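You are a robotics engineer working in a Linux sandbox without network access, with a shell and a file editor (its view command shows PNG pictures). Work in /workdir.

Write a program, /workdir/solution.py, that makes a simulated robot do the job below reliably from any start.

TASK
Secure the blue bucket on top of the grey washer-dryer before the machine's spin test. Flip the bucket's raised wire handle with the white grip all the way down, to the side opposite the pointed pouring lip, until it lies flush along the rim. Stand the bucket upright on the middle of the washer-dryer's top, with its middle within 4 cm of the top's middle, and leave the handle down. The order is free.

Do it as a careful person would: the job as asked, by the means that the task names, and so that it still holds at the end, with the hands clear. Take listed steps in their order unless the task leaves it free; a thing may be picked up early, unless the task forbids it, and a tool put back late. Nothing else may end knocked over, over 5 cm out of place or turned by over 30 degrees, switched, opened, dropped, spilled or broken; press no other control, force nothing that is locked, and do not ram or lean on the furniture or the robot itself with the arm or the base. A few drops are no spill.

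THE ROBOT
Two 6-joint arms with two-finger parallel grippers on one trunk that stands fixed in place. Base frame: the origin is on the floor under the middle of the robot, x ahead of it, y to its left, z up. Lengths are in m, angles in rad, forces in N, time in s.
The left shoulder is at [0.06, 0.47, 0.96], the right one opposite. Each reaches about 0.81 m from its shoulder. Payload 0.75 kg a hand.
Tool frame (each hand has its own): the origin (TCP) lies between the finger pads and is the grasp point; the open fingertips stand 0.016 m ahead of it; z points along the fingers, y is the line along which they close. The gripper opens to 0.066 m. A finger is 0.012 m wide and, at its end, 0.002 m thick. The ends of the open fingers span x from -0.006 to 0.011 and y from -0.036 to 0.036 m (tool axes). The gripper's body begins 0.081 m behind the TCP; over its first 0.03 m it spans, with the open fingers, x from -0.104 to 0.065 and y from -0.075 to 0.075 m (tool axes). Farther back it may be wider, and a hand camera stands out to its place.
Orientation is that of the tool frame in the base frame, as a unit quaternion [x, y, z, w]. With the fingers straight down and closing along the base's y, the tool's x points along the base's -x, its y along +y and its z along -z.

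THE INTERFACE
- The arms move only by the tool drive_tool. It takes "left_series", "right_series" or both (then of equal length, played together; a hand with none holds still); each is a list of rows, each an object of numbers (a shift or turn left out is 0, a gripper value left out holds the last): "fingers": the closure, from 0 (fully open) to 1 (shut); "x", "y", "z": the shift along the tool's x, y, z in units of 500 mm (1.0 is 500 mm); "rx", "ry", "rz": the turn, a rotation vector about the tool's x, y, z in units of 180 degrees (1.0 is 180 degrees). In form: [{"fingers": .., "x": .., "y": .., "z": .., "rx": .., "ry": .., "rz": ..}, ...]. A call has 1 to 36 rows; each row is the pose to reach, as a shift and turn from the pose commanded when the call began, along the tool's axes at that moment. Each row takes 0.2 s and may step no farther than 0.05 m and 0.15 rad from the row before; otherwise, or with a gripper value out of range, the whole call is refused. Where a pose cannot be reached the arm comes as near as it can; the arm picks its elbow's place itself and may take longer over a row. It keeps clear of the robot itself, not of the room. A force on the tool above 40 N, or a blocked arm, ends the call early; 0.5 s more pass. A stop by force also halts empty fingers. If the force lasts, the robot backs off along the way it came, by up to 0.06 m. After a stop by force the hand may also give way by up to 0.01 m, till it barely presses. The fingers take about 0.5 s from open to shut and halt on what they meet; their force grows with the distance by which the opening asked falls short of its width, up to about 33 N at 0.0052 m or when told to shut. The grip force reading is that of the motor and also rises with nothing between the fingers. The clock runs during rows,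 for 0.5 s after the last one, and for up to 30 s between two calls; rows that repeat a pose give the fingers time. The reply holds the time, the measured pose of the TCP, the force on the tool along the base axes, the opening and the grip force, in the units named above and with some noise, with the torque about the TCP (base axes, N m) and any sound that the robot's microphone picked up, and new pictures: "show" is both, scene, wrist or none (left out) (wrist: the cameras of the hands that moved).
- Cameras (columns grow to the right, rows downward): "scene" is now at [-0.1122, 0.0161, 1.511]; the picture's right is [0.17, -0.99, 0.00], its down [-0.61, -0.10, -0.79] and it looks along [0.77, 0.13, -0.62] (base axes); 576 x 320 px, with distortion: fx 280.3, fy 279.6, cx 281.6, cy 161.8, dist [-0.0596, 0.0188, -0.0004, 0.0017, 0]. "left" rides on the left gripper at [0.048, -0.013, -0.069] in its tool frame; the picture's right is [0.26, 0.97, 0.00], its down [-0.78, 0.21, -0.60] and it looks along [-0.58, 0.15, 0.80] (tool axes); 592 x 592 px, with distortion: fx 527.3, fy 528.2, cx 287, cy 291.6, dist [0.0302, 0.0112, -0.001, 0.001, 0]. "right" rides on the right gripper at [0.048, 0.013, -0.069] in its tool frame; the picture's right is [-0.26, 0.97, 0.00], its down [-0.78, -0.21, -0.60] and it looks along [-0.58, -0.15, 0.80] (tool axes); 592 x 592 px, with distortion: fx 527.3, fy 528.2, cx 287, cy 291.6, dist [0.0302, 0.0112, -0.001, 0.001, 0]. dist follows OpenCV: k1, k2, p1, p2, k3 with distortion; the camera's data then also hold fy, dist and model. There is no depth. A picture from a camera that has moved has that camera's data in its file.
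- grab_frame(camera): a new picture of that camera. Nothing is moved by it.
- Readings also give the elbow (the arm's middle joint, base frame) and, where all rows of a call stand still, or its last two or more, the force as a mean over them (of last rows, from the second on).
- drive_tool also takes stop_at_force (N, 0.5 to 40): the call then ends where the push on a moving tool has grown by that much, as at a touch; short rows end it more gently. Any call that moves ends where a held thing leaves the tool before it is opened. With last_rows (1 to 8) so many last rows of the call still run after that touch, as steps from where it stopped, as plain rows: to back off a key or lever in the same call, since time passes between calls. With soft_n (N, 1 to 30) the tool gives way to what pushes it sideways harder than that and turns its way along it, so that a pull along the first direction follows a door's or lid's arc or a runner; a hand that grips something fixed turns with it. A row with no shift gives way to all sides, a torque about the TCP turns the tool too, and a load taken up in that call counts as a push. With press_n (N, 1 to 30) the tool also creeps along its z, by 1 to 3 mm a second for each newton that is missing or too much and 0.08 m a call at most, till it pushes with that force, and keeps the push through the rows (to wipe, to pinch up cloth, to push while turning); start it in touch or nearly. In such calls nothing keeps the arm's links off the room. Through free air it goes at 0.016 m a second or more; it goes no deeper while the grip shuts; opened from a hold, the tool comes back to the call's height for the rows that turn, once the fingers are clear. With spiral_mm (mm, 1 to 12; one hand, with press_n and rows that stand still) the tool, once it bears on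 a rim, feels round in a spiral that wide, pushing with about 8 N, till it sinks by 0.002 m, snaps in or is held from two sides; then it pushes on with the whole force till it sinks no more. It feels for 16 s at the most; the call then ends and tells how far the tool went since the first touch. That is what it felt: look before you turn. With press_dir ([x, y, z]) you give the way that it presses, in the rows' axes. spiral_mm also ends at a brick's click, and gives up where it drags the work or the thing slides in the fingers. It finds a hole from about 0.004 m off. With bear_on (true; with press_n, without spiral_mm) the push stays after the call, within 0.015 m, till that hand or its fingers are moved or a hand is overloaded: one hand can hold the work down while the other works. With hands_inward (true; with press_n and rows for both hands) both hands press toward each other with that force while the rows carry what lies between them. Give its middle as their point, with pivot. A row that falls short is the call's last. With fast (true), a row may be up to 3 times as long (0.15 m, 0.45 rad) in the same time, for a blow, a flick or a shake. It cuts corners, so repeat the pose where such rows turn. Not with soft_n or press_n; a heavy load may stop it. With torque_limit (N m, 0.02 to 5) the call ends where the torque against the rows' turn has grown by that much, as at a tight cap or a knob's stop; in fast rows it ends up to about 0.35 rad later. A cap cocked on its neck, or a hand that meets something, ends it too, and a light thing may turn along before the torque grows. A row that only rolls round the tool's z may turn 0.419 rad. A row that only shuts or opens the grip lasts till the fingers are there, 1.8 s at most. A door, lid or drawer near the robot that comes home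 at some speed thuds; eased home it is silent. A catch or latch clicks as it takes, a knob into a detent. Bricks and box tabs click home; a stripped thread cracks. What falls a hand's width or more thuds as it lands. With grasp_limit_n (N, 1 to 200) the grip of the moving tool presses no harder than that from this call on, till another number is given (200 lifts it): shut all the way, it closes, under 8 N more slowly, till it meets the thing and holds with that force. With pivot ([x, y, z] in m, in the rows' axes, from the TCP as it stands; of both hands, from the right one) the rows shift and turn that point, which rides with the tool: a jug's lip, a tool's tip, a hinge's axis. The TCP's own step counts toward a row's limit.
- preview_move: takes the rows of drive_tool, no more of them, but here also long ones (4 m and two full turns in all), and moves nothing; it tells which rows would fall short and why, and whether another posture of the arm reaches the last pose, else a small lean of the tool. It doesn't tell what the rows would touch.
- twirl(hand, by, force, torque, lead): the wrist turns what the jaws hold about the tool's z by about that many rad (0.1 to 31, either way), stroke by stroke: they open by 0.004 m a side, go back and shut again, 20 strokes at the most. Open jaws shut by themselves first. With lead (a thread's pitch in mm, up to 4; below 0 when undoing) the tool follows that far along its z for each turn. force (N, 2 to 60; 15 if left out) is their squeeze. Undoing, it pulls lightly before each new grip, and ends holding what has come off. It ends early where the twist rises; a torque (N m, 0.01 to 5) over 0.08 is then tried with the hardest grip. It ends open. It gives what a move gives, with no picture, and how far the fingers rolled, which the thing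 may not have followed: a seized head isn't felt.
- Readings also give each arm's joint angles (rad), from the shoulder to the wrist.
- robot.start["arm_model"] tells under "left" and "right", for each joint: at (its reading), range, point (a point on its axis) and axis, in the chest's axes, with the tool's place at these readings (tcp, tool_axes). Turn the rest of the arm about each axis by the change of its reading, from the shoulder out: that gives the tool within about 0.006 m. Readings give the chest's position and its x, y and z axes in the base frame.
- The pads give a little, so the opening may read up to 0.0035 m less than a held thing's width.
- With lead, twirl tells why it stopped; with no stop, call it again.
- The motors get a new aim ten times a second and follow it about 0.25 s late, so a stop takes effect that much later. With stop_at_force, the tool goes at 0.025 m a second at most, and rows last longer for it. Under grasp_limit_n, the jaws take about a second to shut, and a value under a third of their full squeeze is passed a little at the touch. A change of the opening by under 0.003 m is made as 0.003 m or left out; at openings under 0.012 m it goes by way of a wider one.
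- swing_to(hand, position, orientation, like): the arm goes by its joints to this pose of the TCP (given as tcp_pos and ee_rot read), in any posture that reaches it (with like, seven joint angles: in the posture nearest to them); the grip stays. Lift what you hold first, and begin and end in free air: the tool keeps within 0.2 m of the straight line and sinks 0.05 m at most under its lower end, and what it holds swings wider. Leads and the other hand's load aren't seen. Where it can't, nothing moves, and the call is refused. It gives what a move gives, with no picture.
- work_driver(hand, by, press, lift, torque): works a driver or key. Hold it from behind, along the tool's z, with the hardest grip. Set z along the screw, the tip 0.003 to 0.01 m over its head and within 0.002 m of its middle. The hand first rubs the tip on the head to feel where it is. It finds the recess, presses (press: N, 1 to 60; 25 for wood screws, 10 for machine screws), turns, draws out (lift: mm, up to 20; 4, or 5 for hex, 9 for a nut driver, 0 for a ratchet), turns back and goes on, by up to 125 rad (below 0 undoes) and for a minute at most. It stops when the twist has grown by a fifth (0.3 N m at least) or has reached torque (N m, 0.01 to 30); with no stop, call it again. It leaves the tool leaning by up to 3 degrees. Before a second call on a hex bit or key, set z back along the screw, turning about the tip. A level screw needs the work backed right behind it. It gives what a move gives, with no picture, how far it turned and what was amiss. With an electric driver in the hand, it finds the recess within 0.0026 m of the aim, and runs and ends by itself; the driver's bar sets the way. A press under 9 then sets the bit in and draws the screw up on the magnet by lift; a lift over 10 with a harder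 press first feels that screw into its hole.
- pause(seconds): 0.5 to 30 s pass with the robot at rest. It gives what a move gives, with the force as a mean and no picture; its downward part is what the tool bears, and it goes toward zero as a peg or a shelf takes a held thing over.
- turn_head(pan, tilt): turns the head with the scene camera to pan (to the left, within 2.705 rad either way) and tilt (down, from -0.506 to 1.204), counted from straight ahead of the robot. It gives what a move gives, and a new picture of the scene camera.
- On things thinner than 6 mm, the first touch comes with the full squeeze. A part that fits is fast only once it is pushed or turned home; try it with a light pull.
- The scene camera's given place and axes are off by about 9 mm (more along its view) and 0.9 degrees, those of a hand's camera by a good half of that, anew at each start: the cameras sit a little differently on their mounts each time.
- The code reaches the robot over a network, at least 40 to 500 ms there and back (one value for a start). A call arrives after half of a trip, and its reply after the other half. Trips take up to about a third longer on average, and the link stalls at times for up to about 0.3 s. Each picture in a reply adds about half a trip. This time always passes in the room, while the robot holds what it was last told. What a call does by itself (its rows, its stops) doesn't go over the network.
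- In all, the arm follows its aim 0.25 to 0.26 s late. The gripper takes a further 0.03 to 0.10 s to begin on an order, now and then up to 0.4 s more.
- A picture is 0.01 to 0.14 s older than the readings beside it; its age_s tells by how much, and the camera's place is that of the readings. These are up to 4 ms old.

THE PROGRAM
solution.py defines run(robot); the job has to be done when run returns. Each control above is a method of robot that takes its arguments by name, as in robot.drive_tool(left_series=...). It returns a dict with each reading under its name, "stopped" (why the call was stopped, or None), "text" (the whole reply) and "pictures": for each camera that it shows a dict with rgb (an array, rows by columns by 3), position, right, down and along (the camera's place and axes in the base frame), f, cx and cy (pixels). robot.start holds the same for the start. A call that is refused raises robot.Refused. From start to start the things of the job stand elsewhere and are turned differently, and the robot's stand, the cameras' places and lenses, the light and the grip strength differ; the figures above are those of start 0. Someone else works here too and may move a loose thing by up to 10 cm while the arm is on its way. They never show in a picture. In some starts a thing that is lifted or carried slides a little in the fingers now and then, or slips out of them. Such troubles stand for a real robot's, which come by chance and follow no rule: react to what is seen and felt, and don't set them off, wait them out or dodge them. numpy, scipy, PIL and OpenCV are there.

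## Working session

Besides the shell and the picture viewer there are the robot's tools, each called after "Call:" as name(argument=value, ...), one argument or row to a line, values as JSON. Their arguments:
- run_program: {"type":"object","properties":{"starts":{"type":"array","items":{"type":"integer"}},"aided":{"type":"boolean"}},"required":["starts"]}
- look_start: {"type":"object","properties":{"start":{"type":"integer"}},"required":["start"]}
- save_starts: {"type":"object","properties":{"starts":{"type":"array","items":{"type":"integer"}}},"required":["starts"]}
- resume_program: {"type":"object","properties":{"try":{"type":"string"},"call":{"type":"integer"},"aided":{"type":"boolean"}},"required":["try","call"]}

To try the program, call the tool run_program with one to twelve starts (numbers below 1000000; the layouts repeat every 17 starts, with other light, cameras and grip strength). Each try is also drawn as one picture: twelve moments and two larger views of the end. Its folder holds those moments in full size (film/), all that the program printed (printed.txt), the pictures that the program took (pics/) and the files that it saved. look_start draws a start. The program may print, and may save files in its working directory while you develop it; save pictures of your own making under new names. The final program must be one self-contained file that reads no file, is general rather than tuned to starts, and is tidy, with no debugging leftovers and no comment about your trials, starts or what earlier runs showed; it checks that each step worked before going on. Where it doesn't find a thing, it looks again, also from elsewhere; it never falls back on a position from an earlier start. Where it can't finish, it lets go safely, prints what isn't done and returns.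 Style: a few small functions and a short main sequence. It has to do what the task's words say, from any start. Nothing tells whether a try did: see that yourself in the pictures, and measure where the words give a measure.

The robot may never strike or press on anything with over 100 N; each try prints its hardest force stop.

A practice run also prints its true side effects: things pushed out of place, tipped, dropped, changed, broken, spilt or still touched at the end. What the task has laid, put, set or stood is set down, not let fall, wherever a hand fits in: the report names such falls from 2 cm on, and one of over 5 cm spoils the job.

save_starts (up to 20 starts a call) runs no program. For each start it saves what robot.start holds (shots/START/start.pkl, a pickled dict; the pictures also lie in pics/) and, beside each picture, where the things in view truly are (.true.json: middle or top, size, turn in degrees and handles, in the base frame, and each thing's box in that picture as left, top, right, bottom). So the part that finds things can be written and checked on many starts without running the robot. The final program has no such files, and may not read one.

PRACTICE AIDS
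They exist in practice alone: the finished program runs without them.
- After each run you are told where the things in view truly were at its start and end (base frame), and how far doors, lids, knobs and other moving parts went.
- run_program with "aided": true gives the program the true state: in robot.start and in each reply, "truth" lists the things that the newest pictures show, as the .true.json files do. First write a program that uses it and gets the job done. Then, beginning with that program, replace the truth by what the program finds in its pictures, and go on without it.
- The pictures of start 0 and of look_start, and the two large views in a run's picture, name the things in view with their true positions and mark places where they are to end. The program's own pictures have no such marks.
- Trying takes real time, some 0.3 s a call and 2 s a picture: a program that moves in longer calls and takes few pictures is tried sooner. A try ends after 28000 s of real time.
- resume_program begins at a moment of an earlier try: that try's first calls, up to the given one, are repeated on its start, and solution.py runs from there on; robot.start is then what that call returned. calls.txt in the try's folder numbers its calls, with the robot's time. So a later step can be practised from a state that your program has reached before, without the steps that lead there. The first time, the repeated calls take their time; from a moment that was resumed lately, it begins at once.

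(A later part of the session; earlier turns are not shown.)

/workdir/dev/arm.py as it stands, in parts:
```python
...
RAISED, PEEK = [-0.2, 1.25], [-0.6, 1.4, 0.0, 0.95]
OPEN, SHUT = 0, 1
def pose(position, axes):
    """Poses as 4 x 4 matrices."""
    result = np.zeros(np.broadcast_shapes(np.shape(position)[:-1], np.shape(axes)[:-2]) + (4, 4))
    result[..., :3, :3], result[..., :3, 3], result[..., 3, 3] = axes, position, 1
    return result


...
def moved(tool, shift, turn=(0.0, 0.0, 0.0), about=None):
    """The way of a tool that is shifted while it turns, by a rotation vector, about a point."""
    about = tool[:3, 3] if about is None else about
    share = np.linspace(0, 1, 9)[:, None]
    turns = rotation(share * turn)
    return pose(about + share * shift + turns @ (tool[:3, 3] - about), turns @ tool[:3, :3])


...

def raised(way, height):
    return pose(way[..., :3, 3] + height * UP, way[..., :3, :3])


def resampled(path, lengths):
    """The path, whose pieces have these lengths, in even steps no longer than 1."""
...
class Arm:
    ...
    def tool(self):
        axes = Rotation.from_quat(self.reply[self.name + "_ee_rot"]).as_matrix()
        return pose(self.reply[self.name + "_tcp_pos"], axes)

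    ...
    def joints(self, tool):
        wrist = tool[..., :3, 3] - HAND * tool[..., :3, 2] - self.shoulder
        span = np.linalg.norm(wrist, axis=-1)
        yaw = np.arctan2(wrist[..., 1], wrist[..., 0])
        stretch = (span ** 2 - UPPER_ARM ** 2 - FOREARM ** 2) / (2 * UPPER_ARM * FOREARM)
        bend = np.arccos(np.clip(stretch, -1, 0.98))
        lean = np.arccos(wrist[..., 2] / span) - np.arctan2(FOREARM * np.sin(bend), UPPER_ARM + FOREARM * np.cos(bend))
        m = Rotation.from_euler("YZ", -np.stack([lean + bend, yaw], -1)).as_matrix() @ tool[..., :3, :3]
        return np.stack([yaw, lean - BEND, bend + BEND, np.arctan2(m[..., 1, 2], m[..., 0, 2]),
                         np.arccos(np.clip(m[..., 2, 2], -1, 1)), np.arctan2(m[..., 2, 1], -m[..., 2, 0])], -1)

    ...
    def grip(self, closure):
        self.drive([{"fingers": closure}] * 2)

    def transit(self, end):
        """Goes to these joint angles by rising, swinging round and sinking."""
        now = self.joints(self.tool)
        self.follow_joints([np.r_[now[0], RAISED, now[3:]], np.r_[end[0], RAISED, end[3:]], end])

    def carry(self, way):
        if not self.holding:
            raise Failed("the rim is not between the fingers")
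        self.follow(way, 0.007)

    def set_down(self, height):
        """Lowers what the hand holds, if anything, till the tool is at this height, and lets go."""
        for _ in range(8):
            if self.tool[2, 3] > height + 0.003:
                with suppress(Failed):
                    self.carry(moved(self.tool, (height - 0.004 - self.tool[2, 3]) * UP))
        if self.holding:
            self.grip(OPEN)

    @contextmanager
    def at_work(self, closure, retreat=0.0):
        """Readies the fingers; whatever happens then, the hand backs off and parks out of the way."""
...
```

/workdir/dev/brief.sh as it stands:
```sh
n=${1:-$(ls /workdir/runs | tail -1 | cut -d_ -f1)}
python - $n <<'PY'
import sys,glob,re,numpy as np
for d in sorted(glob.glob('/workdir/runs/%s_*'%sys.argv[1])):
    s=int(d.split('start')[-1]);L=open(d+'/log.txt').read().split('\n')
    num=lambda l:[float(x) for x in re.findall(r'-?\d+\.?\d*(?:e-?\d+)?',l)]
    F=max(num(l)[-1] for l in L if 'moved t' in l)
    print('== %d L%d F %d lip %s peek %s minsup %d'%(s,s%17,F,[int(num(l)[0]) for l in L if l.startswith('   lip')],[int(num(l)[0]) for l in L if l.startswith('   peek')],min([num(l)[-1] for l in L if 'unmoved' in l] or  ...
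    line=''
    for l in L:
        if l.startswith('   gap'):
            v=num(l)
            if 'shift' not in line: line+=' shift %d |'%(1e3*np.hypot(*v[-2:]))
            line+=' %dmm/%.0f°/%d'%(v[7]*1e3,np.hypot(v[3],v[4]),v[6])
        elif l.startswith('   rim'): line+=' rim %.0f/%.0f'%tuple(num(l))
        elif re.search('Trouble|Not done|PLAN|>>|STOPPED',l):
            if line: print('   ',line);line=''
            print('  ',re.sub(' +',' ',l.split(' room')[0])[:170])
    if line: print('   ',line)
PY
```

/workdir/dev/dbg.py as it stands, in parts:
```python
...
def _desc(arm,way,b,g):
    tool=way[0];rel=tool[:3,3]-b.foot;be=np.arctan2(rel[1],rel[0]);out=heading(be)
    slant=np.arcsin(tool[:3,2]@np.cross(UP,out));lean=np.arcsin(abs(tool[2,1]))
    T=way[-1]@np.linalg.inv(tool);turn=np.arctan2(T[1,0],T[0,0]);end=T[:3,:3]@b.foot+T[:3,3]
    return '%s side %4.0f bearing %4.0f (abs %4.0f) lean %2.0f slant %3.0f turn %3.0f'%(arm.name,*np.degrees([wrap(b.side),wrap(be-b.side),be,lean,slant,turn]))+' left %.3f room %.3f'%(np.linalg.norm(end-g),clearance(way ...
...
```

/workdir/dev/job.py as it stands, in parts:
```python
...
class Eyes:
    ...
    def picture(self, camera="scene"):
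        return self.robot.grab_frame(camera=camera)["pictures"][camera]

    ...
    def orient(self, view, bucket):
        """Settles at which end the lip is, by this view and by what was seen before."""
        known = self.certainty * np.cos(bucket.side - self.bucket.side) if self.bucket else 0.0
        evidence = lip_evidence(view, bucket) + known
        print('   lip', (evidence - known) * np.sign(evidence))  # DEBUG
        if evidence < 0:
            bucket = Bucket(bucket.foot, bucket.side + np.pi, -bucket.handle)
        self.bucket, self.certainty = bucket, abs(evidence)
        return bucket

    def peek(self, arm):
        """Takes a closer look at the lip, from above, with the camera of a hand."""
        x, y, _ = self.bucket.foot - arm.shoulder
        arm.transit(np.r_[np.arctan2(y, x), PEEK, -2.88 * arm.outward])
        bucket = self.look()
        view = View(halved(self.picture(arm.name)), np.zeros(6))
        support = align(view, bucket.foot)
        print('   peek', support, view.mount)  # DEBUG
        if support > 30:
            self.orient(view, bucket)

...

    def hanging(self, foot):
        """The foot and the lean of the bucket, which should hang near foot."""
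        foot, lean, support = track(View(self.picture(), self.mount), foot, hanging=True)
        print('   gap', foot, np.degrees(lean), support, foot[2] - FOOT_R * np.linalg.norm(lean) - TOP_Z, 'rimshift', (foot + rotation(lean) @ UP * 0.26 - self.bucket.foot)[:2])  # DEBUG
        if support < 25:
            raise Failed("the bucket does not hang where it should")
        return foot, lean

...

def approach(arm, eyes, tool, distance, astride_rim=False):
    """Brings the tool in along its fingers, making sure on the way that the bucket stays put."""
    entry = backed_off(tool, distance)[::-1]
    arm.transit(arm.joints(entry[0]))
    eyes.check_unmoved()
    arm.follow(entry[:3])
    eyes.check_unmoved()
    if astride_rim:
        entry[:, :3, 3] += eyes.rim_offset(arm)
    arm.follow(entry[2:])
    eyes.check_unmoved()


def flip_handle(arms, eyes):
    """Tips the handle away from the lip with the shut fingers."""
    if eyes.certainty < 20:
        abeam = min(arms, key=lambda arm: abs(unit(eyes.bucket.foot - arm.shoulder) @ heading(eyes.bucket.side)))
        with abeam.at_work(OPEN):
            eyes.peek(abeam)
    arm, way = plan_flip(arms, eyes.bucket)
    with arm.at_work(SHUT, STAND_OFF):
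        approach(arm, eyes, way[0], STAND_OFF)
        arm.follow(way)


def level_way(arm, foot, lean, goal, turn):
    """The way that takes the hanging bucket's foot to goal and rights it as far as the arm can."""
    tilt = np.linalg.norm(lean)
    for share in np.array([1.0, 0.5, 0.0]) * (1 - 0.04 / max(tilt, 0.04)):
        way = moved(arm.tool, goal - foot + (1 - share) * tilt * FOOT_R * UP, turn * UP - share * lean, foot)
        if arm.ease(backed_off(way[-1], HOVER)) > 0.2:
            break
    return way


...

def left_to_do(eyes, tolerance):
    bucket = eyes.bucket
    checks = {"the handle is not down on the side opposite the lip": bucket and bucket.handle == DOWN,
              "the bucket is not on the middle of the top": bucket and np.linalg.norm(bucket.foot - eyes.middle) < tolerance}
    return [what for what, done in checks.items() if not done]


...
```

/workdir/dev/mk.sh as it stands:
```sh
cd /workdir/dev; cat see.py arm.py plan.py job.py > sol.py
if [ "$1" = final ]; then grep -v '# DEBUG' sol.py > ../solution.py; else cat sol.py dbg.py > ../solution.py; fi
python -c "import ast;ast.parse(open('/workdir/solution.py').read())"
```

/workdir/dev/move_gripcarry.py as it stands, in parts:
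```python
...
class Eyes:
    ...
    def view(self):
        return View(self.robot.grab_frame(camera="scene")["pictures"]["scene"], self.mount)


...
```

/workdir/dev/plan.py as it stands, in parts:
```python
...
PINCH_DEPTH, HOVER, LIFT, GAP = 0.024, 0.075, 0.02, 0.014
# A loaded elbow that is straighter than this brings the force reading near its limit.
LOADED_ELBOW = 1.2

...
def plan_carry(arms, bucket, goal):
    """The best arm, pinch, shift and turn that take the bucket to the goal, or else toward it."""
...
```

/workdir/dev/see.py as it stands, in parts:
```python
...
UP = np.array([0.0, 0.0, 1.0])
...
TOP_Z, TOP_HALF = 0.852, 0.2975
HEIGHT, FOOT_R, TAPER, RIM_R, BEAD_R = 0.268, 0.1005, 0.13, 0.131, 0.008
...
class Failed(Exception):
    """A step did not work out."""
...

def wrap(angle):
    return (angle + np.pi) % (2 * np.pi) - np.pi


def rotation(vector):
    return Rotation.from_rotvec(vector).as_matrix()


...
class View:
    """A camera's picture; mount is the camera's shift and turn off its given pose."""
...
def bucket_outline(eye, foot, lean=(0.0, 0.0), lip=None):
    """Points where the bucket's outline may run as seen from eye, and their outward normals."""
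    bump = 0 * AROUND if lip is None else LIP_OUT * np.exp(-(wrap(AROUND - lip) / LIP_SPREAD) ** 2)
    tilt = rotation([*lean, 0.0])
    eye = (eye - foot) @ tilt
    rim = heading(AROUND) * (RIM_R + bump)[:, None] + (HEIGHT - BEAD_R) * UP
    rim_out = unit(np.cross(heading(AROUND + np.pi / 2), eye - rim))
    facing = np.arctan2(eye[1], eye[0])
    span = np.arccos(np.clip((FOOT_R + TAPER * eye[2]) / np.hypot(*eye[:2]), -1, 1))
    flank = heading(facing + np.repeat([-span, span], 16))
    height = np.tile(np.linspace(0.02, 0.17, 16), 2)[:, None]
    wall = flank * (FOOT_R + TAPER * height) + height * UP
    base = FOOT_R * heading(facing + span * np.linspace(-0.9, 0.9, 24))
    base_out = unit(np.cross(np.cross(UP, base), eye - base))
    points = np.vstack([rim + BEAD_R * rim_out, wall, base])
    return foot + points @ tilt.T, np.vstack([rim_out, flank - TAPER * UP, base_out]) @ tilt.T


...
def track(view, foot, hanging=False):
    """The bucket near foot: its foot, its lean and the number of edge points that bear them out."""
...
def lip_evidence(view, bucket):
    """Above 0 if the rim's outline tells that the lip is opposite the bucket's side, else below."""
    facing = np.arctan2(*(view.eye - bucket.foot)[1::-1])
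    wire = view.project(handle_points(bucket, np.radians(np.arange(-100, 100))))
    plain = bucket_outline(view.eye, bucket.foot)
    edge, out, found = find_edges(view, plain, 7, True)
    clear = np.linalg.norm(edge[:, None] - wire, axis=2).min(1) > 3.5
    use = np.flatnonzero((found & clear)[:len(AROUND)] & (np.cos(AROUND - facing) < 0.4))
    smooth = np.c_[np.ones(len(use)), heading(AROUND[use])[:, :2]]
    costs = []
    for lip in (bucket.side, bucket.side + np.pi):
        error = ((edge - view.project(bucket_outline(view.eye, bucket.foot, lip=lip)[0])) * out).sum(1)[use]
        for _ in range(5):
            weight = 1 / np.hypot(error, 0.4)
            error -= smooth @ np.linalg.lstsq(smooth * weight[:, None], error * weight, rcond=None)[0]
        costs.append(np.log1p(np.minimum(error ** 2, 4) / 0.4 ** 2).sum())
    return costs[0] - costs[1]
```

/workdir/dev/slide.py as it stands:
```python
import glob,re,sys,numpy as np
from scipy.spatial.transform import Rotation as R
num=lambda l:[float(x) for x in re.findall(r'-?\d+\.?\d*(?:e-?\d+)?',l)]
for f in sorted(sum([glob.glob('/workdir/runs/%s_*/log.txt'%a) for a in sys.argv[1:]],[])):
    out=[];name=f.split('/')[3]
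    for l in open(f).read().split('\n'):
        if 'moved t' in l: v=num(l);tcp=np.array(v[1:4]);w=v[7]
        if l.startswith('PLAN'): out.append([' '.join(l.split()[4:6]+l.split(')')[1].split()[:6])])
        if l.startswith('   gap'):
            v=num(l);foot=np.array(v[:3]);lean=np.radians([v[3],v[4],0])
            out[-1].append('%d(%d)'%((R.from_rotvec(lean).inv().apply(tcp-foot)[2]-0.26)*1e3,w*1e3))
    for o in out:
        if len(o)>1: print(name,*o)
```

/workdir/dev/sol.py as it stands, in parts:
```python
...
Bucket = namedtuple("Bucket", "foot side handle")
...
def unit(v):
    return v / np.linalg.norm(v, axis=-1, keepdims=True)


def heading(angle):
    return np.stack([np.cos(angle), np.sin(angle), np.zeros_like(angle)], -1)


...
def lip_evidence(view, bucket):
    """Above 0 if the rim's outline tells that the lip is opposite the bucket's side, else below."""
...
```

```bash
cd /workdir/dev && python - <<'EOF'
def sub(path, old, new):
    s = open(path).read()
    assert s.count(old) == 1, (path, old, s.count(old))
    open(path, 'w').write(s.replace(old, new))
sub('plan.py','LOADED_ELBOW = 1.2','LOADED_ELBOW = 1.12')
sub('see.py','''def wrap(angle):''','''def heading_of(vector):
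    return np.arctan2(vector[..., 1], vector[..., 0])


def wrap(angle):''')
sub('see.py','facing = np.arctan2(eye[1], eye[0])','facing = heading_of(eye)')
sub('see.py','facing = np.arctan2(*(view.eye - bucket.foot)[1::-1])','facing = heading_of(view.eye - bucket.foot)')
sub('arm.py','yaw = np.arctan2(wrist[..., 1], wrist[..., 0])','yaw = heading_of(wrist)')
sub('arm.py','np.arctan2(m[..., 1, 2], m[..., 0, 2])','heading_of(m[..., 2])')
sub('job.py','''        x, y, _ = self.bucket.foot - arm.shoulder
        arm.transit(np.r_[np.arctan2(y, x), PEEK''','''        arm.transit(np.r_[heading_of(self.bucket.foot - arm.shoulder), PEEK''')
s=open('job.py').read()
a,b=s.index('def level_way'),s.index('def left_to_do')
s=s[:a]+'''def level_way(arm, foot, lean, goal, bearing):
    """The way that takes the hanging bucket's foot to goal, with the hand at this bearing from it.

    A marked lean is righted on the way, as far as the arm's reach allows."""
    turn = wrap(bearing - heading_of((arm.tool[:3, 3] - foot) @ rotation(lean)))
    tilt = np.linalg.norm(lean)
    for share in np.array([1.0, 0.5, 0.0]) * (1 - 0.04 / max(tilt, 0.04)):
        way = moved(arm.tool, goal - foot + (1 - share) * tilt * FOOT_R * UP, turn * UP - share * lean, foot)
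        if arm.joints(way[-1])[2] > LOADED_ELBOW - 0.15:
            break
    return way


def move_bucket(arms, eyes):
    """Carries the bucket by its rim, just above the top, and sets it down in the middle."""
    start = eyes.bucket
    arm, pinch, shift, turn = plan_carry(arms, start, eyes.middle)
    print('PLAN', _desc(arm, moved(pinch, shift, turn * UP, eyes.bucket.foot), eyes.bucket, eyes.middle))  # DEBUG
    with arm.at_work(OPEN, HOVER):
        approach(arm, eyes, pinch, HOVER, astride_rim=True)
        bearing, rest_height = heading_of(arm.tool[:3, 3] - start.foot), arm.tool[2, 3]
        try:
            arm.grip(SHUT)
            arm.carry(moved(arm.tool, LIFT * UP))
            foot, lean = eyes.hanging(start.foot + GAP * UP, start.side)
            for share in (0, 0.5, 1, 1):
                aim = start.foot + share * shift + GAP * UP
                arm.carry(level_way(arm, foot, lean, aim, bearing + share * turn))
                foot, lean = eyes.hanging(aim, start.side + share * turn)
                rest_height = arm.tool[2, 3] - (foot[2] - TOP_Z)
        finally:
            arm.set_down(rest_height)


'''+s[b:]
a,b=s.index('    def hanging'),s.index('def approach')
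s=s[:a]+'''    def hanging(self, foot, side):
        """The foot and the lean of the bucket, which should hang near foot, turned to this side."""
        foot, lean, support = track(View(self.picture(), self.mount), foot, hanging=True)
        print('   gap', foot, np.degrees(lean), support, foot[2] - FOOT_R * np.linalg.norm(lean) - TOP_Z, 'rimshift', (foot + rotation(lean) @ UP * 0.26 - self.bucket.foot)[:2])  # DEBUG
        if support < 25:
            raise Failed("the bucket does not hang where it should")
        self.bucket = self.bucket._replace(foot=foot, side=side)
        return foot, lean


'''+s[b:]
open('job.py','w').write(s)
sub('arm.py','''def raised(way, height):
    return pose(way[..., :3, 3] + height * UP, way[..., :3, :3])


''','')
EOF
sh mk.sh; OMP_NUM_THREADS=1 python tplan2.py | head -22
```

```text
 0 0 [0.47 0.07]left side -162 bearing -125 (abs   73) lean 19 slant -30 turn  30 left 0.000 room 0.028 elbow 1.15 0.9s
 1 0 [0.49 0.05]left side  114 bearing   45 (abs  159) lean 19 slant  30 turn  15 left 0.000 room 0.025 elbow 1.20 0.5s
 2 0 [0.45 0.14]left side -103 bearing -155 (abs  102) lean 18 slant -15 turn  -0 left 0.000 room 0.031 elbow 1.13 0.7s
 3 0 [ 0.42 -0.01]left side -174 bearing  -45 (abs  141) lean 20 slant  42 turn  30 left 0.000 room 0.018 elbow 1.11 0.8s
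 4 0 [0.57 0.11]left side -119 bearing -125 (abs  116) lean 18 slant -15 turn  -0 left 0.000 room 0.031 elbow 1.12 0.7s
 5 0 [0.45 0.07]left side   63 bearing  125 (abs -172) lean 18 slant  15 turn   0 left 0.000 room 0.035 elbow 1.20 1.0s
 6 0 [0.48 0.13]left side  -31 bearing -155 (abs  174) lean 16 slant   0 turn  -0 left 0.000 room 0.034 elbow 1.22 1.0s
 7 0 [0.49 0.1 ]left side -110 bearing -135 (abs  115) lean 18 slant -15 turn  15 left 0.000 room 0.031 elbow 1.10 0.7s
 8 0 [0.54 0.14]left side -104 bearing -135 (abs  121) lean 18 slant -15 turn  15 left 0.000 room 0.031 elbow 1.13 0.7s
 9 0 [0.42 0.02]left side  -18 bearing  155 (abs  137) lean 16 slant   0 turn  15 left 0.000 room 0.034 elbow 1.17 1.2s
10 0 [0.48 0.17]left side  -95 bearing -135 (abs  130) lean 16 slant  -0 turn  -0 left 0.000 room 0.035 elbow 1.18 0.9s
11 0 [0.45 0.07]left side   60 bearing  135 (abs -165) lean 18 slant  15 turn   0 left 0.000 room 0.031 elbow 1.12 1.0s
12 0 [0.51 0.06]left side -127 bearing -135 (abs   98) lean 18 slant -15 turn  15 left 0.000 room 0.031 elbow 1.13 0.7s
13 0 [0.51 0.15]left side -126 bearing -145 (abs   89) lean 18 slant -15 turn  15 left 0.000 room 0.031 elbow 1.12 0.6s
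14 0 [0.53 0.04]left side -131 bearing -135 (abs   94) lean 19 slant -30 turn  -0 left 0.000 room 0.027 elbow 1.14 0.5s
15 0 [0.56 0.08]left side -124 bearing -135 (abs  101) lean 19 slant -30 turn   0 left 0.000 room 0.028 elbow 1.25 0.6s
16 0 [0.47 0.07]left side -123 bearing -135 (abs  102) lean 18 slant -15 turn  15 left 0.000 room 0.031 elbow 1.19 0.6s
moved, worst
16 5 [ 0.54 -0.01]left side -123 bearing -135 (abs  102) lean 19 slant -30 turn  -0 left 0.000 room 0.028 elbow 1.05 0.4s
 1 5 [ 0.46 -0.03]left side  114 bearing   45 (abs  159) lean 19 slant  30 turn  15 left 0.000 room 0.025 elbow 1.07 0.7s
 1 8 [ 0.56 -0.03]left side  114 bearing   55 (abs  169) lean 20 slant  42 turn  -0 left 0.000 room 0.017 elbow 1.07 0.5s
 3 3 [0.42 0.05]left side -174 bearing -135 (abs   51) lean 25 slant -30 turn  60 left 0.000 room 0.015 elbow 1.07 0.6s
```

Call:
run_program(
  starts=[136,137,139,140,141,142,143,144,145,147,149,150],
)

```text
start 136: the program ran to its end; ended at 90 s after 44 calls; force stops 0; side effects: none; picture: runs/021_start136/film.png
truly, at the start (base frame, m): bucket handle middle [0.466, 0.072, 1.23], turned to 0.0 degrees (shut 93.0, open -93.0); bucket middle [0.466, 0.072, 0.984], turned -72.0 degrees; grey washer-dryer power button middle [0.337, 0.391, 0.817], slid to -0.0 (shut 0.0, open 0.002); masking tape strip middle [0.368, -0.478, 0.792], turned -90.0 degrees; grey washer-dryer program dial middle [0.327, 0.336, 0.797], turned to 45.0 degrees (shut 0.0, open 315.0); white washer soap drawer middle [0.423, -0.468, 0.77], slid to 0.0 (shut 0.0, open 0.17); masking tape strip middle [0.338, 0.221, 0.831], turned -90.0 degrees; white washer program dial middle [0.358, -0.669, 0.777], turned to 108.0 degrees (shut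 0.0, open 324.0)
truly, at the end (base frame, m): bucket handle middle [0.561, 0.102, 1.09], turned to 93.0 degrees (shut 93.0, open -93.0); bucket middle [0.63, 0.215, 0.984], turned -32.0 degrees; grey washer-dryer top top [0.651, 0.215, 0.852], turned -90.0 degrees; masking tape strip middle [0.368, -0.478, 0.792], turned -90.0 degrees; white washer soap drawer middle [0.423, -0.468, 0.77], slid to 0.0 (shut 0.0, open 0.17); white washer program dial middle [0.358, -0.669, 0.777], turned to 108.0 degrees (shut 0.0, open 324.0)
truly, parts that move: bucket handle turns from 93 (shut) to -93 (open) degrees: 0 at the start, 0 to 93 on the way, 93 at the end; grey washer-dryer power button slides from 0 (shut) to 2 (open) mm: -0 at the start, -0 to -0 on the way, -0 at the end; grey washer-dryer program dial turns from 0 (shut) to 315 (open) degrees: 45 at the start, 45 to 45 on the way, 45 at the end; white washer soap drawer slides from 0 (shut) to 170 (open) mm: 0 at the start, 0 to 0 on the way, 0 at the end; white washer program dial turns from 0 (shut) to 324 (open) degrees: 108 at the start, 108 to 108 on the way, 108 at the end; grey washer-dryer drum light button slides from 0 (shut) to 2 (open) mm: -0 at the start, -0 to -0 on the way, -0 at the end; grey washer-dryer spin dial turns from -90 (shut) to 90 (open) degrees: 30 at the start, 30 to 30 on the way, 30 at the end; grey washer-dryer start button slides from 0 (shut) to 2 (open) mm: -0 at the start, -0 to -0 on the way, -0 at the end

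start 137: the program ran to its end; ended at 69 s after 36 calls; force stops 0; side effects: none; picture: runs/021_start137/film.png
truly, at the start (base frame, m): bucket handle middle [0.49, 0.047, 1.23], turned to 0.0 degrees (shut 93.0, open -93.0); bucket middle [0.49, 0.047, 0.984], turned -156.0 degrees; grey washer-dryer power button middle [0.337, 0.341, 0.817], slid to -0.0 (shut 0.0, open 0.002); masking tape strip middle [0.368, -0.528, 0.792], turned -90.0 degrees; grey washer-dryer program dial middle [0.327, 0.286, 0.797], turned to 45.0 degrees (shut 0.0, open 315.0); white washer soap drawer middle [0.423, -0.518, 0.77], slid to 0.0 (shut 0.0, open 0.17); masking tape strip middle [0.338, 0.171, 0.831], turned -90.0 degrees
truly, at the end (base frame, m): bucket handle middle [0.569, 0.267, 1.09], turned to 93.0 degrees (shut 93.0, open -93.0); bucket middle [0.647, 0.159, 0.984], turned -144.0 degrees
truly, parts that move: bucket handle turns from 93 (shut) to -93 (open) degrees: 0 at the start, 0 to 93 on the way, 93 at the end; grey washer-dryer power button slides from 0 (shut) to 2 (open) mm: -0 at the start, -0 to -0 on the way, -0 at the end; grey washer-dryer program dial turns from 0 (shut) to 315 (open) degrees: 45 at the start, 45 to 45 on the way, 45 at the end; white washer soap drawer slides from 0 (shut) to 170 (open) mm: 0 at the start, 0 to 0 on the way, 0 at the end; grey washer-dryer spin dial turns from -90 (shut) to 90 (open) degrees: 30 at the start, 30 to 30 on the way, 30 at the end; grey washer-dryer drum light button slides from 0 (shut) to 2 (open) mm: -0 at the start, -0 to -0 on the way, -0 at the end; grey washer-dryer start button slides from 0 (shut) to 2 (open) mm: -0 at the start, -0 to -0 on the way, -0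 at the end; grey washer-dryer prewash button slides from 0 (shut) to 2 (open) mm: -0 at the start, -0 to -0 on the way, -0 at the end

start 139: the program ran to its end; ended at 79 s after 38 calls; force stops 0; side effects: none; picture: runs/021_start139/film.png
truly, at the start (base frame, m): bucket handle middle [0.421, -0.006, 1.23], turned to 0.0 degrees (shut 93.0, open -93.0); bucket middle [0.421, -0.006, 0.984], turned -84.0 degrees; slim washer power button middle [0.326, 0.679, 0.801], slid to -0.0 (shut 0.0, open 0.002); masking tape strip middle [0.318, -0.678, 0.792], turned -90.0 degrees; slim washer prewash button middle [0.326, 0.713, 0.799], slid to -0.0 (shut 0.0, open 0.002); white washer soap drawer middle [0.373, -0.668, 0.77], slid to 0.0 (shut 0.0, open 0.17)
truly, at the end (base frame, m): bucket handle middle [0.514, -0.093, 1.09], turned to 93.0 degrees (shut 93.0, open -93.0); bucket middle [0.585, 0.019, 0.984], turned -32.0 degrees; grey washer-dryer top top [0.601, 0.015, 0.852], turned -90.0 degrees; masking tape strip middle [0.318, -0.678, 0.792], turned -90.0 degrees; white washer soap drawer middle [0.373, -0.668, 0.77], slid to 0.0 (shut 0.0, open 0.17)
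truly, parts that move: bucket handle turns from 93 (shut) to -93 (open) degrees: 0 at the start, 0 to 93 on the way, 93 at the end; slim washer power button slides from 0 (shut) to 2 (open) mm: -0 at the start, -0 to -0 on the way, -0 at the end; slim washer prewash button slides from 0 (shut) to 2 (open) mm: -0 at the start, -0 to -0 on the way, -0 at the end; white washer soap drawer slides from 0 (shut) to 170 (open) mm: 0 at the start, 0 to 0 on the way, 0 at the end; grey washer-dryer program dial turns from 0 (shut) to 315 (open) degrees: 45 at the start, 45 to 45 on the way, 45 at the end; grey washer-dryer rinse plus button slides from 0 (shut) to 2 (open) mm: -0 at the start, -0 to -0 on the way, -0 at the end; grey washer-dryer delay button slides from 0 (shut) to 2 (open) mm: -0 at the start, -0 to -0 on the way, -0 at the end; grey washer-dryer prewash button slides from 0 (shut) to 2 (open) mm: -0 at the start, -0 to -0 on the way, -0 at the end

start 140: the program ran to its end; ended at 62 s after 36 calls; force stops 0; side effects: none; picture: runs/021_start140/film.png
truly, at the start (base frame, m): bucket handle middle [0.571, 0.106, 1.23], turned to 0.0 degrees (shut 93.0, open -93.0); bucket middle [0.571, 0.106, 0.984], turned -29.0 degrees; masking tape strip middle [0.318, -0.478, 0.792], turned -90.0 degrees; grey washer-dryer program dial middle [0.277, 0.336, 0.797], turned to 45.0 degrees (shut 0.0, open 315.0); white washer soap drawer middle [0.373, -0.468, 0.77], slid to 0.0 (shut 0.0, open 0.17); masking tape strip middle [0.288, 0.221, 0.831], turned -90.0 degrees; white washer program dial middle [0.308, -0.669, 0.777], turned to 108.0 degrees (shut 0.0, open 324.0)
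truly, at the end (base frame, m): bucket handle middle [0.536, 0.095, 1.09], turned to 93.0 degrees (shut 93.0, open -93.0); bucket middle [0.592, 0.215, 0.984], turned -25.0 degrees; grey washer-dryer top top [0.601, 0.215, 0.852], turned -90.0 degrees; masking tape strip middle [0.318, -0.478, 0.792], turned -90.0 degrees; white washer soap drawer middle [0.373, -0.468, 0.77], slid to 0.0 (shut 0.0, open 0.17); white washer program dial middle [0.308, -0.669, 0.777], turned to 108.0 degrees (shut 0.0, open 324.0)
truly, parts that move: bucket handle turns from 93 (shut) to -93 (open) degrees: 0 at the start, 0 to 93 on the way, 93 at the end; grey washer-dryer program dial turns from 0 (shut) to 315 (open) degrees: 45 at the start, 45 to 45 on the way, 45 at the end; white washer soap drawer slides from 0 (shut) to 170 (open) mm: 0 at the start, 0 to 0 on the way, 0 at the end; white washer program dial turns from 0 (shut) to 324 (open) degrees: 108 at the start, 108 to 108 on the way, 108 at the end; grey washer-dryer spin dial turns from -90 (shut) to 90 (open) degrees: 30 at the start, 30 to 30 on the way, 30 at the end

start 141: the program ran to its end; ended at 80 s after 37 calls; force stops 0; side effects: none; picture: runs/021_start141/film.png
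truly, at the start (base frame, m): bucket handle middle [0.45, 0.065, 1.23], turned to 0.0 degrees (shut 93.0, open -93.0); bucket middle [0.45, 0.065, 0.984], turned 153.0 degrees; masking tape strip middle [0.318, -0.478, 0.792], turned -90.0 degrees; grey washer-dryer program dial middle [0.277, 0.336, 0.797], turned to 45.0 degrees (shut 0.0, open 315.0); white washer soap drawer middle [0.373, -0.468, 0.77], slid to 0.0 (shut 0.0, open 0.17); masking tape strip middle [0.288, 0.221, 0.831], turned -90.0 degrees; white washer program dial middle [0.308, -0.669, 0.777], turned to 108.0 degrees (shut 0.0, open 324.0)
truly, at the end (base frame, m): bucket handle middle [0.644, 0.334, 1.09], turned to 93.0 degrees (shut 93.0, open -93.0); bucket middle [0.583, 0.216, 0.984], turned 153.0 degrees; masking tape strip middle [0.318, -0.478, 0.792], turned -90.0 degrees; white washer soap drawer middle [0.373, -0.468, 0.77], slid to 0.0 (shut 0.0, open 0.17); white washer program dial middle [0.308, -0.669, 0.777], turned to 108.0 degrees (shut 0.0, open 324.0)
truly, parts that move: bucket handle turns from 93 (shut) to -93 (open) degrees: 0 at the start, 0 to 93 on the way, 93 at the end; grey washer-dryer program dial turns from 0 (shut) to 315 (open) degrees: 45 at the start, 45 to 45 on the way, 45 at the end; white washer soap drawer slides from 0 (shut) to 170 (open) mm: 0 at the start, 0 to 0 on the way, 0 at the end; white washer program dial turns from 0 (shut) to 324 (open) degrees: 108 at the start, 108 to 108 on the way, 108 at the end; grey washer-dryer spin dial turns from -90 (shut) to 90 (open) degrees: 30 at the start, 30 to 30 on the way, 30 at the end; grey washer-dryer drum light button slides from 0 (shut) to 2 (open) mm: -0 at the start, -0 to -0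 on the way, -0 at the end; grey washer-dryer start button slides from 0 (shut) to 2 (open) mm: -0 at the start, -0 to -0 on the way, -0 at the end; grey washer-dryer power button slides from 0 (shut) to 2 (open) mm: -0 at the start, -0 to -0 on the way, -0 at the end

start 142: the program ran to its end; ended at 93 s after 44 calls; force stops 0; side effects: none; picture: runs/021_start142/film.png
truly, at the start (base frame, m): bucket handle middle [0.476, 0.128, 1.23], turned to 0.0 degrees (shut 93.0, open -93.0); bucket middle [0.476, 0.128, 0.984], turned 59.0 degrees; masking tape strip middle [0.318, -0.478, 0.792], turned -90.0 degrees; grey washer-dryer program dial middle [0.277, 0.336, 0.797], turned to 45.0 degrees (shut 0.0, open 315.0); white washer soap drawer middle [0.373, -0.468, 0.77], slid to 0.0 (shut 0.0, open 0.17); masking tape strip middle [0.288, 0.221, 0.831], turned -90.0 degrees; white washer program dial middle [0.308, -0.669, 0.777], turned to 108.0 degrees (shut 0.0, open 324.0)
truly, at the end (base frame, m): bucket handle middle [0.695, 0.152, 1.09], turned to 93.0 degrees (shut 93.0, open -93.0); bucket middle [0.578, 0.214, 0.984], turned 62.0 degrees
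truly, parts that move: bucket handle turns from 93 (shut) to -93 (open) degrees: 0 at the start, 0 to 93 on the way, 93 at the end; grey washer-dryer program dial turns from 0 (shut) to 315 (open) degrees: 45 at the start, 45 to 45 on the way, 45 at the end; white washer soap drawer slides from 0 (shut) to 170 (open) mm: 0 at the start, 0 to 0 on the way, 0 at the end; white washer program dial turns from 0 (shut) to 324 (open) degrees: 108 at the start, 108 to 108 on the way, 108 at the end; grey washer-dryer power button slides from 0 (shut) to 2 (open) mm: -0 at the start, -0 to -0 on the way, -0 at the end; grey washer-dryer delay button slides from 0 (shut) to 2 (open) mm: -0 at the start, -0 to -0 on the way, -0 at the end; grey washer-dryer rinse plus button slides from 0 (shut) to 2 (open) mm: -0 at the start, -0 to -0 on the way, -0 at the end; grey washer-dryer prewash button slides from 0 (shut) to 2 (open) mm: -0 at the start, -0 to -0 on the way, -0 at the end

start 143: the program ran to its end; ended at 66 s after 36 calls; force stops 0; side effects: none; picture: runs/021_start143/film.png
truly, at the start (base frame, m): bucket handle middle [0.491, 0.097, 1.23], turned to 0.0 degrees (shut 93.0, open -93.0); bucket middle [0.491, 0.097, 0.984], turned -20.0 degrees; masking tape strip middle [0.318, -0.578, 0.792], turned -90.0 degrees; white washer soap drawer middle [0.373, -0.568, 0.77], slid to 0.0 (shut 0.0, open 0.17); grey washer-dryer program dial middle [0.277, 0.236, 0.797], turned to 45.0 degrees (shut 0.0, open 315.0)
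truly, at the end (base frame, m): bucket handle middle [0.58, -0.017, 1.09], turned to 93.0 degrees (shut 93.0, open -93.0); bucket middle [0.583, 0.115, 0.984], turned -1.0 degrees; masking tape strip middle [0.318, -0.578, 0.792], turned -90.0 degrees; white washer soap drawer middle [0.373, -0.568, 0.77], slid to 0.0 (shut 0.0, open 0.17)
truly, parts that move: bucket handle turns from 93 (shut) to -93 (open) degrees: 0 at the start, 0 to 93 on the way, 93 at the end; white washer soap drawer slides from 0 (shut) to 170 (open) mm: 0 at the start, 0 to 0 on the way, 0 at the end; grey washer-dryer program dial turns from 0 (shut) to 315 (open) degrees: 45 at the start, 45 to 45 on the way, 45 at the end; grey washer-dryer delay button slides from 0 (shut) to 2 (open) mm: -0 at the start, -0 to -0 on the way, -0 at the end; grey washer-dryer rinse plus button slides from 0 (shut) to 2 (open) mm: -0 at the start, -0 to -0 on the way, -0 at the end; grey washer-dryer prewash button slides from 0 (shut) to 2 (open) mm: -0 at the start, -0 to -0 on the way, -0 at the end; grey washer-dryer start button slides from 0 (shut) to 2 (open) mm: -0 at the start, -0 to -0 on the way, -0 at the end; grey washer-dryer spin dial turns from -90 (shut) to 90 (open) degrees: 30 at the start, 30 to 30 on the way, 30 at the end

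start 144: the program ran to its end; ended at 87 s after 42 calls; force stops 0; side effects: none; picture: runs/021_start144/film.png
truly, at the start (base frame, m): bucket handle middle [0.539, 0.143, 1.23], turned to 0.0 degrees (shut 93.0, open -93.0); bucket middle [0.539, 0.143, 0.984], turned -14.0 degrees; grey washer-dryer power button middle [0.337, 0.391, 0.817], slid to -0.0 (shut 0.0, open 0.002); masking tape strip middle [0.368, -0.478, 0.792], turned -90.0 degrees; grey washer-dryer program dial middle [0.327, 0.336, 0.797], turned to 45.0 degrees (shut 0.0, open 315.0); white washer soap drawer middle [0.423, -0.468, 0.77], slid to 0.0 (shut 0.0, open 0.17); masking tape strip middle [0.338, 0.221, 0.831], turned -90.0 degrees; white washer program dial middle [0.358, -0.669, 0.777], turned to 108.0 degrees (shut 0.0, open 324.0)
truly, at the end (base frame, m): bucket handle middle [0.618, 0.084, 1.09], turned to 93.0 degrees (shut 93.0, open -93.0); bucket middle [0.636, 0.215, 0.984], turned -7.0 degrees; masking tape strip middle [0.368, -0.478, 0.792], turned -90.0 degrees; white washer soap drawer middle [0.423, -0.468, 0.77], slid to 0.0 (shut 0.0, open 0.17); white washer program dial middle [0.358, -0.669, 0.777], turned to 108.0 degrees (shut 0.0, open 324.0)
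truly, parts that move: bucket handle turns from 93 (shut) to -93 (open) degrees: 0 at the start, 0 to 93 on the way, 93 at the end; grey washer-dryer power button slides from 0 (shut) to 2 (open) mm: -0 at the start, -0 to -0 on the way, -0 at the end; grey washer-dryer program dial turns from 0 (shut) to 315 (open) degrees: 45 at the start, 45 to 45 on the way, 45 at the end; white washer soap drawer slides from 0 (shut) to 170 (open) mm: 0 at the start, 0 to 0 on the way, 0 at the end; white washer program dial turns from 0 (shut) to 324 (open) degrees: 108 at the start, 108 to 108 on the way, 108 at the end; grey washer-dryer spin dial turns from -90 (shut) to 90 (open) degrees: 30 at the start, 30 to 30 on the way, 30 at the end

start 145: the program ran to its end; ended at 90 s after 44 calls; force stops 0; side effects: none; picture: runs/021_start145/film.png
truly, at the start (base frame, m): bucket handle middle [0.422, 0.023, 1.23], turned to 0.0 degrees (shut 93.0, open -93.0); bucket middle [0.422, 0.023, 0.984], turned 72.0 degrees; masking tape strip middle [0.318, -0.528, 0.792], turned -90.0 degrees; white washer soap drawer middle [0.373, -0.518, 0.77], slid to 0.0 (shut 0.0, open 0.17); grey washer-dryer program dial middle [0.277, 0.286, 0.797], turned to 45.0 degrees (shut 0.0, open 315.0); masking tape strip middle [0.288, 0.171, 0.831], turned -90.0 degrees
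truly, at the end (base frame, m): bucket middle [0.586, 0.161, 0.984], turned 73.0 degrees
truly, parts that move: bucket handle turns from 93 (shut) to -93 (open) degrees: 0 at the start, 0 to 93 on the way, 93 at the end; white washer soap drawer slides from 0 (shut) to 170 (open) mm: 0 at the start, 0 to 0 on the way, 0 at the end; grey washer-dryer program dial turns from 0 (shut) to 315 (open) degrees: 45 at the start, 45 to 45 on the way, 45 at the end; grey washer-dryer drum light button slides from 0 (shut) to 2 (open) mm: -0 at the start, -0 to -0 on the way, -0 at the end; grey washer-dryer spin dial turns from -90 (shut) to 90 (open) degrees: 30 at the start, 30 to 30 on the way, 30 at the end; grey washer-dryer start button slides from 0 (shut) to 2 (open) mm: -0 at the start, -0 to -0 on the way, -0 at the end; grey washer-dryer prewash button slides from 0 (shut) to 2 (open) mm: -0 at the start, -0 to -0 on the way, -0 at the end; grey washer-dryer rinse plus button slides from 0 (shut) to 2 (open) mm: -0 at the start, -0 to -0 on the way, -0 at the end

start 147: the program ran to its end; ended at 72 s after 36 calls; force stops 0; side effects: none; picture: runs/021_start147/film.png
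truly, at the start (base frame, m): bucket handle middle [0.447, 0.07, 1.23], turned to 0.0 degrees (shut 93.0, open -93.0); bucket middle [0.447, 0.07, 0.984], turned 150.0 degrees; masking tape strip middle [0.318, -0.478, 0.792], turned -90.0 degrees; grey washer-dryer program dial middle [0.277, 0.336, 0.797], turned to 45.0 degrees (shut 0.0, open 315.0); white washer soap drawer middle [0.373, -0.468, 0.77], slid to 0.0 (shut 0.0, open 0.17); masking tape strip middle [0.288, 0.221, 0.831], turned -90.0 degrees; white washer program dial middle [0.308, -0.669, 0.777], turned to 108.0 degrees (shut 0.0, open 324.0)
truly, at the end (base frame, m): bucket handle middle [0.655, 0.33, 1.09], turned to 93.0 degrees (shut 93.0, open -93.0); bucket middle [0.587, 0.216, 0.984], turned 149.0 degrees; masking tape strip middle [0.318, -0.478, 0.792], turned -90.0 degrees; white washer soap drawer middle [0.373, -0.468, 0.77], slid to 0.0 (shut 0.0, open 0.17); white washer program dial middle [0.308, -0.669, 0.777], turned to 108.0 degrees (shut 0.0, open 324.0)
truly, parts that move: bucket handle turns from 93 (shut) to -93 (open) degrees: 0 at the start, 0 to 93 on the way, 93 at the end; grey washer-dryer program dial turns from 0 (shut) to 315 (open) degrees: 45 at the start, 45 to 45 on the way, 45 at the end; white washer soap drawer slides from 0 (shut) to 170 (open) mm: 0 at the start, 0 to 0 on the way, 0 at the end; white washer program dial turns from 0 (shut) to 324 (open) degrees: 108 at the start, 108 to 108 on the way, 108 at the end; grey washer-dryer spin dial turns from -90 (shut) to 90 (open) degrees: 30 at the start, 30 to 30 on the way, 30 at the end

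start 149: the program ran to its end; ended at 97 s after 44 calls; force stops 0; side effects: none; picture: runs/021_start149/film.png
truly, at the start (base frame, m): bucket handle middle [0.507, 0.154, 1.23], turned to 0.0 degrees (shut 93.0, open -93.0); bucket middle [0.507, 0.154, 0.984], turned -36.0 degrees; masking tape strip middle [0.318, -0.478, 0.792], turned -90.0 degrees; grey washer-dryer program dial middle [0.277, 0.336, 0.797], turned to 45.0 degrees (shut 0.0, open 315.0); white washer soap drawer middle [0.373, -0.468, 0.77], slid to 0.0 (shut 0.0, open 0.17); masking tape strip middle [0.288, 0.221, 0.831], turned -90.0 degrees; white washer program dial middle [0.308, -0.669, 0.777], turned to 108.0 degrees (shut 0.0, open 324.0)
truly, at the end (base frame, m): bucket handle middle [0.511, 0.108, 1.09], turned to 93.0 degrees (shut 93.0, open -93.0); bucket middle [0.583, 0.219, 0.984], turned -33.0 degrees; grey washer-dryer top top [0.601, 0.215, 0.852], turned -90.0 degrees; masking tape strip middle [0.318, -0.478, 0.792], turned -90.0 degrees; white washer soap drawer middle [0.373, -0.468, 0.77], slid to 0.0 (shut 0.0, open 0.17); white washer program dial middle [0.308, -0.669, 0.777], turned to 108.0 degrees (shut 0.0, open 324.0)
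truly, parts that move: bucket handle turns from 93 (shut) to -93 (open) degrees: 0 at the start, 0 to 93 on the way, 93 at the end; grey washer-dryer program dial turns from 0 (shut) to 315 (open) degrees: 45 at the start, 45 to 45 on the way, 45 at the end; white washer soap drawer slides from 0 (shut) to 170 (open) mm: 0 at the start, 0 to 0 on the way, 0 at the end; white washer program dial turns from 0 (shut) to 324 (open) degrees: 108 at the start, 108 to 108 on the way, 108 at the end; grey washer-dryer drum light button slides from 0 (shut) to 2 (open) mm: -0 at the start, -0 to -0 on the way, -0 at the end; grey washer-dryer spin dial turns from -90 (shut) to 90 (open) degrees: 30 at the start, 30 to 30 on the way, 30 at the end

start 150: the program ran to its end; ended at 101 s after 44 calls; force stops 0; side effects: none; picture: runs/021_start150/film.png
truly, at the start (base frame, m): bucket handle middle [0.531, 0.041, 1.23], turned to 0.0 degrees (shut 93.0, open -93.0); bucket middle [0.531, 0.041, 0.984], turned -41.0 degrees; masking tape strip middle [0.318, -0.578, 0.792], turned -90.0 degrees; white washer soap drawer middle [0.373, -0.568, 0.77], slid to 0.0 (shut 0.0, open 0.17); grey washer-dryer program dial middle [0.277, 0.236, 0.797], turned to 45.0 degrees (shut 0.0, open 315.0)
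truly, at the end (base frame, m): bucket handle middle [0.51, 0.004, 1.09], turned to 93.0 degrees (shut 93.0, open -93.0); bucket middle [0.59, 0.109, 0.984], turned -37.0 degrees; masking tape strip middle [0.318, -0.578, 0.792], turned -90.0 degrees; white washer soap drawer middle [0.373, -0.568, 0.77], slid to 0.0 (shut 0.0, open 0.17)
truly, parts that move: bucket handle turns from 93 (shut) to -93 (open) degrees: 0 at the start, 0 to 93 on the way, 93 at the end; white washer soap drawer slides from 0 (shut) to 170 (open) mm: 0 at the start, 0 to 0 on the way, 0 at the end; grey washer-dryer program dial turns from 0 (shut) to 315 (open) degrees: 45 at the start, 45 to 45 on the way, 45 at the end; grey washer-dryer rinse plus button slides from 0 (shut) to 2 (open) mm: -0 at the start, -0 to -0 on the way, -0 at the end; grey washer-dryer prewash button slides from 0 (shut) to 2 (open) mm: -0 at the start, -0 to -0 on the way, -0 at the end; grey washer-dryer start button slides from 0 (shut) to 2 (open) mm: -0 at the start, -0 to -0 on the way, -0 at the end; grey washer-dryer spin dial turns from -90 (shut) to 90 (open) degrees: 30 at the start, 30 to 30 on the way, 30 at the end
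```

```bash
cd /workdir && python dev/slide.py 021 | cut -d' ' -f1,10-; sh dev/brief.sh 021
```

```text
021_start136 -20(14) -21(14) -16(14) -15(14) -14(14)
021_start137 -18(15) -24(8) -23(8) -25(8) -20(8)
021_start139 -27(11) -25(11) -19(11) -17(11) -17(11)
021_start140 -18(8) -18(8) -18(8) -18(8) -17(8)
021_start141 -22(6) -22(6) -24(6) -25(6) -25(6)
021_start142 -22(5) -20(5) -17(5) -15(5) -15(4)
021_start143 -21(4) -22(4) -21(4) -19(4) -21(4)
021_start144 -23(5) -21(5) -18(5) -14(5) -16(5)
021_start145 -24(4) -25(4) -22(4) -23(4) -17(4)
021_start147 -21(6) -20(6) -20(6) -22(6) -23(6)
021_start149 -22(5) -16(5) -15(5) -16(5) -16(5)
021_start150 -28(7) -29(7) -26(7) -24(7) -26(7)
== 136 L0 F 33 lip [14, 15, 36, 11, 12] peek [48] minsup 81
   PLAN left side -158 bearing -125 (abs 77) lean 18 slant -15 turn 45 left 0.000
     rim -20/7 shift 17 | 14mm/2°/89 11mm/2°/89 13mm/3°/103 9mm/2°/105 13mm/2°/99
== 137 L1 F 32 lip [47, 30, 25] peek [] minsup 94
   PLAN left side 114 bearing 45 (abs 159) lean 19 slant 30 turn 15 left 0.000
     rim 0/11 shift 5 | 2mm/2°/97 16mm/2°/93 12mm/2°/86 5mm/5°/77 10mm/1°/84
== 139 L3 F 32 lip [26, 23, 18] peek [] minsup 86
   PLAN left side -172 bearing -125 (abs 63) lean 20 slant -42 turn 45 left 0.000
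     rim 1/3 shift 21 | 6mm/3°/81 5mm/2°/92 19mm/1°/87 9mm/1°/82 8mm/1°/81
== 140 L4 F 25 lip [23, 25, 17] peek [] minsup 100
   PLAN left side -118 bearing -125 (abs 117) lean 18 slant -15 turn -0 left 0.000
     rim -5/13 shift 3 | 10mm/1°/91 14mm/2°/91 9mm/1°/87 14mm/1°/91 17mm/1°/85
== 141 L5 F 27 lip [37, 40, 16] peek [] minsup 67
   PLAN left side 64 bearing 125 (abs -171) lean 18 slant 15 turn 0 left 0.000
     rim 0/18 shift 7 | 10mm/3°/80 14mm/2°/81 14mm/2°/81 18mm/3°/87 13mm/2°/88
== 142 L6 F 27 lip [5, 6, 52, 17, 6] peek [113] minsup 101
   PLAN left side -28 bearing 155 (abs 127) lean 16 slant -0 turn 0 left 0.000
     rim -2/18 shift 17 | 10mm/5°/82 13mm/1°/79 9mm/3°/80 10mm/2°/77 14mm/2°/80
== 143 L7 F 31 lip [38, 29, 27] peek [] minsup 97
   PLAN left side -110 bearing -135 (abs 115) lean 18 slant -15 turn 15 left 0.000
     rim -3/13 shift 2 | 11mm/3°/91 15mm/2°/86 12mm/2°/87 13mm/3°/79 15mm/2°/82
== 144 L8 F 30 lip [50, 27, 32, 28] peek [] minsup 80
   PLAN left side -100 bearing -145 (abs 115) lean 18 slant -15 turn -0 left 0.000
   Trouble: the bucket has been moved
   PLAN left side -98 bearing -145 (abs 117) lean 18 slant -15 turn -0 left 0.000
     rim -5/12 shift 44 | 20mm/7°/85 13mm/1°/69 10mm/1°/82 10mm/1°/87 10mm/1°/91
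== 145 L9 F 29 lip [16, 16, 53, 16, 13] peek [92] minsup 68
   PLAN left side -16 bearing 155 (abs 139) lean 16 slant -0 turn 0 left 0.000
     rim 2/17 shift 14 | 10mm/1°/74 14mm/1°/74 13mm/0°/76 10mm/0°/78 7mm/4°/64
== 147 L11 F 28 lip [25, 24, 19] peek [] minsup 67
   PLAN left side 62 bearing 135 (abs -163) lean 18 slant 15 turn -0 left 0.000
     rim 11/11 shift 13 | 13mm/6°/73 14mm/3°/83 15mm/2°/78 15mm/2°/85 14mm/2°/93
== 149 L13 F 28 lip [4, 3, 59, 24, 17] peek [71] minsup 103
   PLAN left side -124 bearing -135 (abs 101) lean 18 slant -15 turn 0 left 0.000
     rim -0/15 shift 32 | 16mm/4°/101 7mm/3°/103 11mm/2°/93 12mm/2°/94 12mm/2°/99
== 150 L14 F 29 lip [14, 15, 55, 26, 22] peek [76] minsup 98
   PLAN left side -130 bearing -135 (abs 95) lean 19 slant -30 turn -0 left 0.000
     rim -10/12 shift 36 | -1mm/5°/93 12mm/3°/88 8mm/2°/88 13mm/2°/91 12mm/2°/93
```

```bash
cd /workdir/dev && python - <<'EOF'
def sub(path, old, new):
    s = open(path).read()
    assert s.count(old) == 1, (path, old, s.count(old))
    open(path, 'w').write(s.replace(old, new))
sub('arm.py','''        if self.holding:
            self.grip(OPEN)
''','''        self.grip(OPEN)
''')
sub('job.py','''        evidence = lip_evidence(view, bucket) + known
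        print('   lip', (evidence - known) * np.sign(evidence))  # DEBUG
        if evidence < 0:
            bucket = Bucket(bucket.foot, bucket.side + np.pi, -bucket.handle)
        self.bucket, self.certainty = bucket, abs(evidence)
''','''        seen = lip_evidence(view, bucket)
        print('   lip', seen * np.sign(known + seen))  # DEBUG
        if known + seen < 0:
            bucket = Bucket(bucket.foot, bucket.side + np.pi, -bucket.handle)
        self.bucket, self.certainty = bucket, min(abs(known + seen), max(abs(known), abs(seen)))
''')
sub('job.py','''    if eyes.certainty < 20:
        abeam = min(arms, key=lambda arm: abs(unit(eyes.bucket.foot - arm.shoulder) @ heading(eyes.bucket.side)))
        with abeam.at_work(OPEN):
            eyes.peek(abeam)
''','''    for arm in sorted(arms, key=lambda arm: abs(unit(eyes.bucket.foot - arm.shoulder) @ heading(eyes.bucket.side))):
        if eyes.certainty < 20:
            with arm.at_work(OPEN):
                eyes.peek(arm)
''')
EOF
sh mk.sh; cat tsee.py
```

```text
import sys,time
from see import *
from data import *
np.set_printoptions(precision=1,suppress=True,linewidth=200)
A=[]
for s in starts():
    d,c,yaw,top=load(s);t=time.time()
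    v=View(d['pictures']['scene'],np.zeros(6));m=survey(v);b=find_bucket(v);t=time.time()-t
    f,l,su=track(v,b.foot,b.side+np.pi,True)
    a=np.r_[(m[:2]-top)*1e3,(b.foot[:2]-c)*1e3,np.degrees(wrap(b.side-yaw+np.pi/2)),np.degrees(b.handle),v.support,v.lip[0],abs(v.lip[1]-v.lip[2]),v.scores.max(),v.scores[:,-1].max(),(f-b.foot)*1e3,np.degrees(l),t];A.append(a)
    if a[9]<12 or abs(a[4])>6: print(s,a[4].round(),a[9].round(1),v.amp)
A=np.array(A);print('top2 foot2 yaw handle sup2 sup lipgap hs hdown hang3 lean2 t');print(np.array([A.mean(0),A.std(0),A.min(0),A.max(0)]));print('rel',(A[:,:2]-A[:,2:4]).mean(0),(A[:,:2]-A[:,2:4]).std(0))
```

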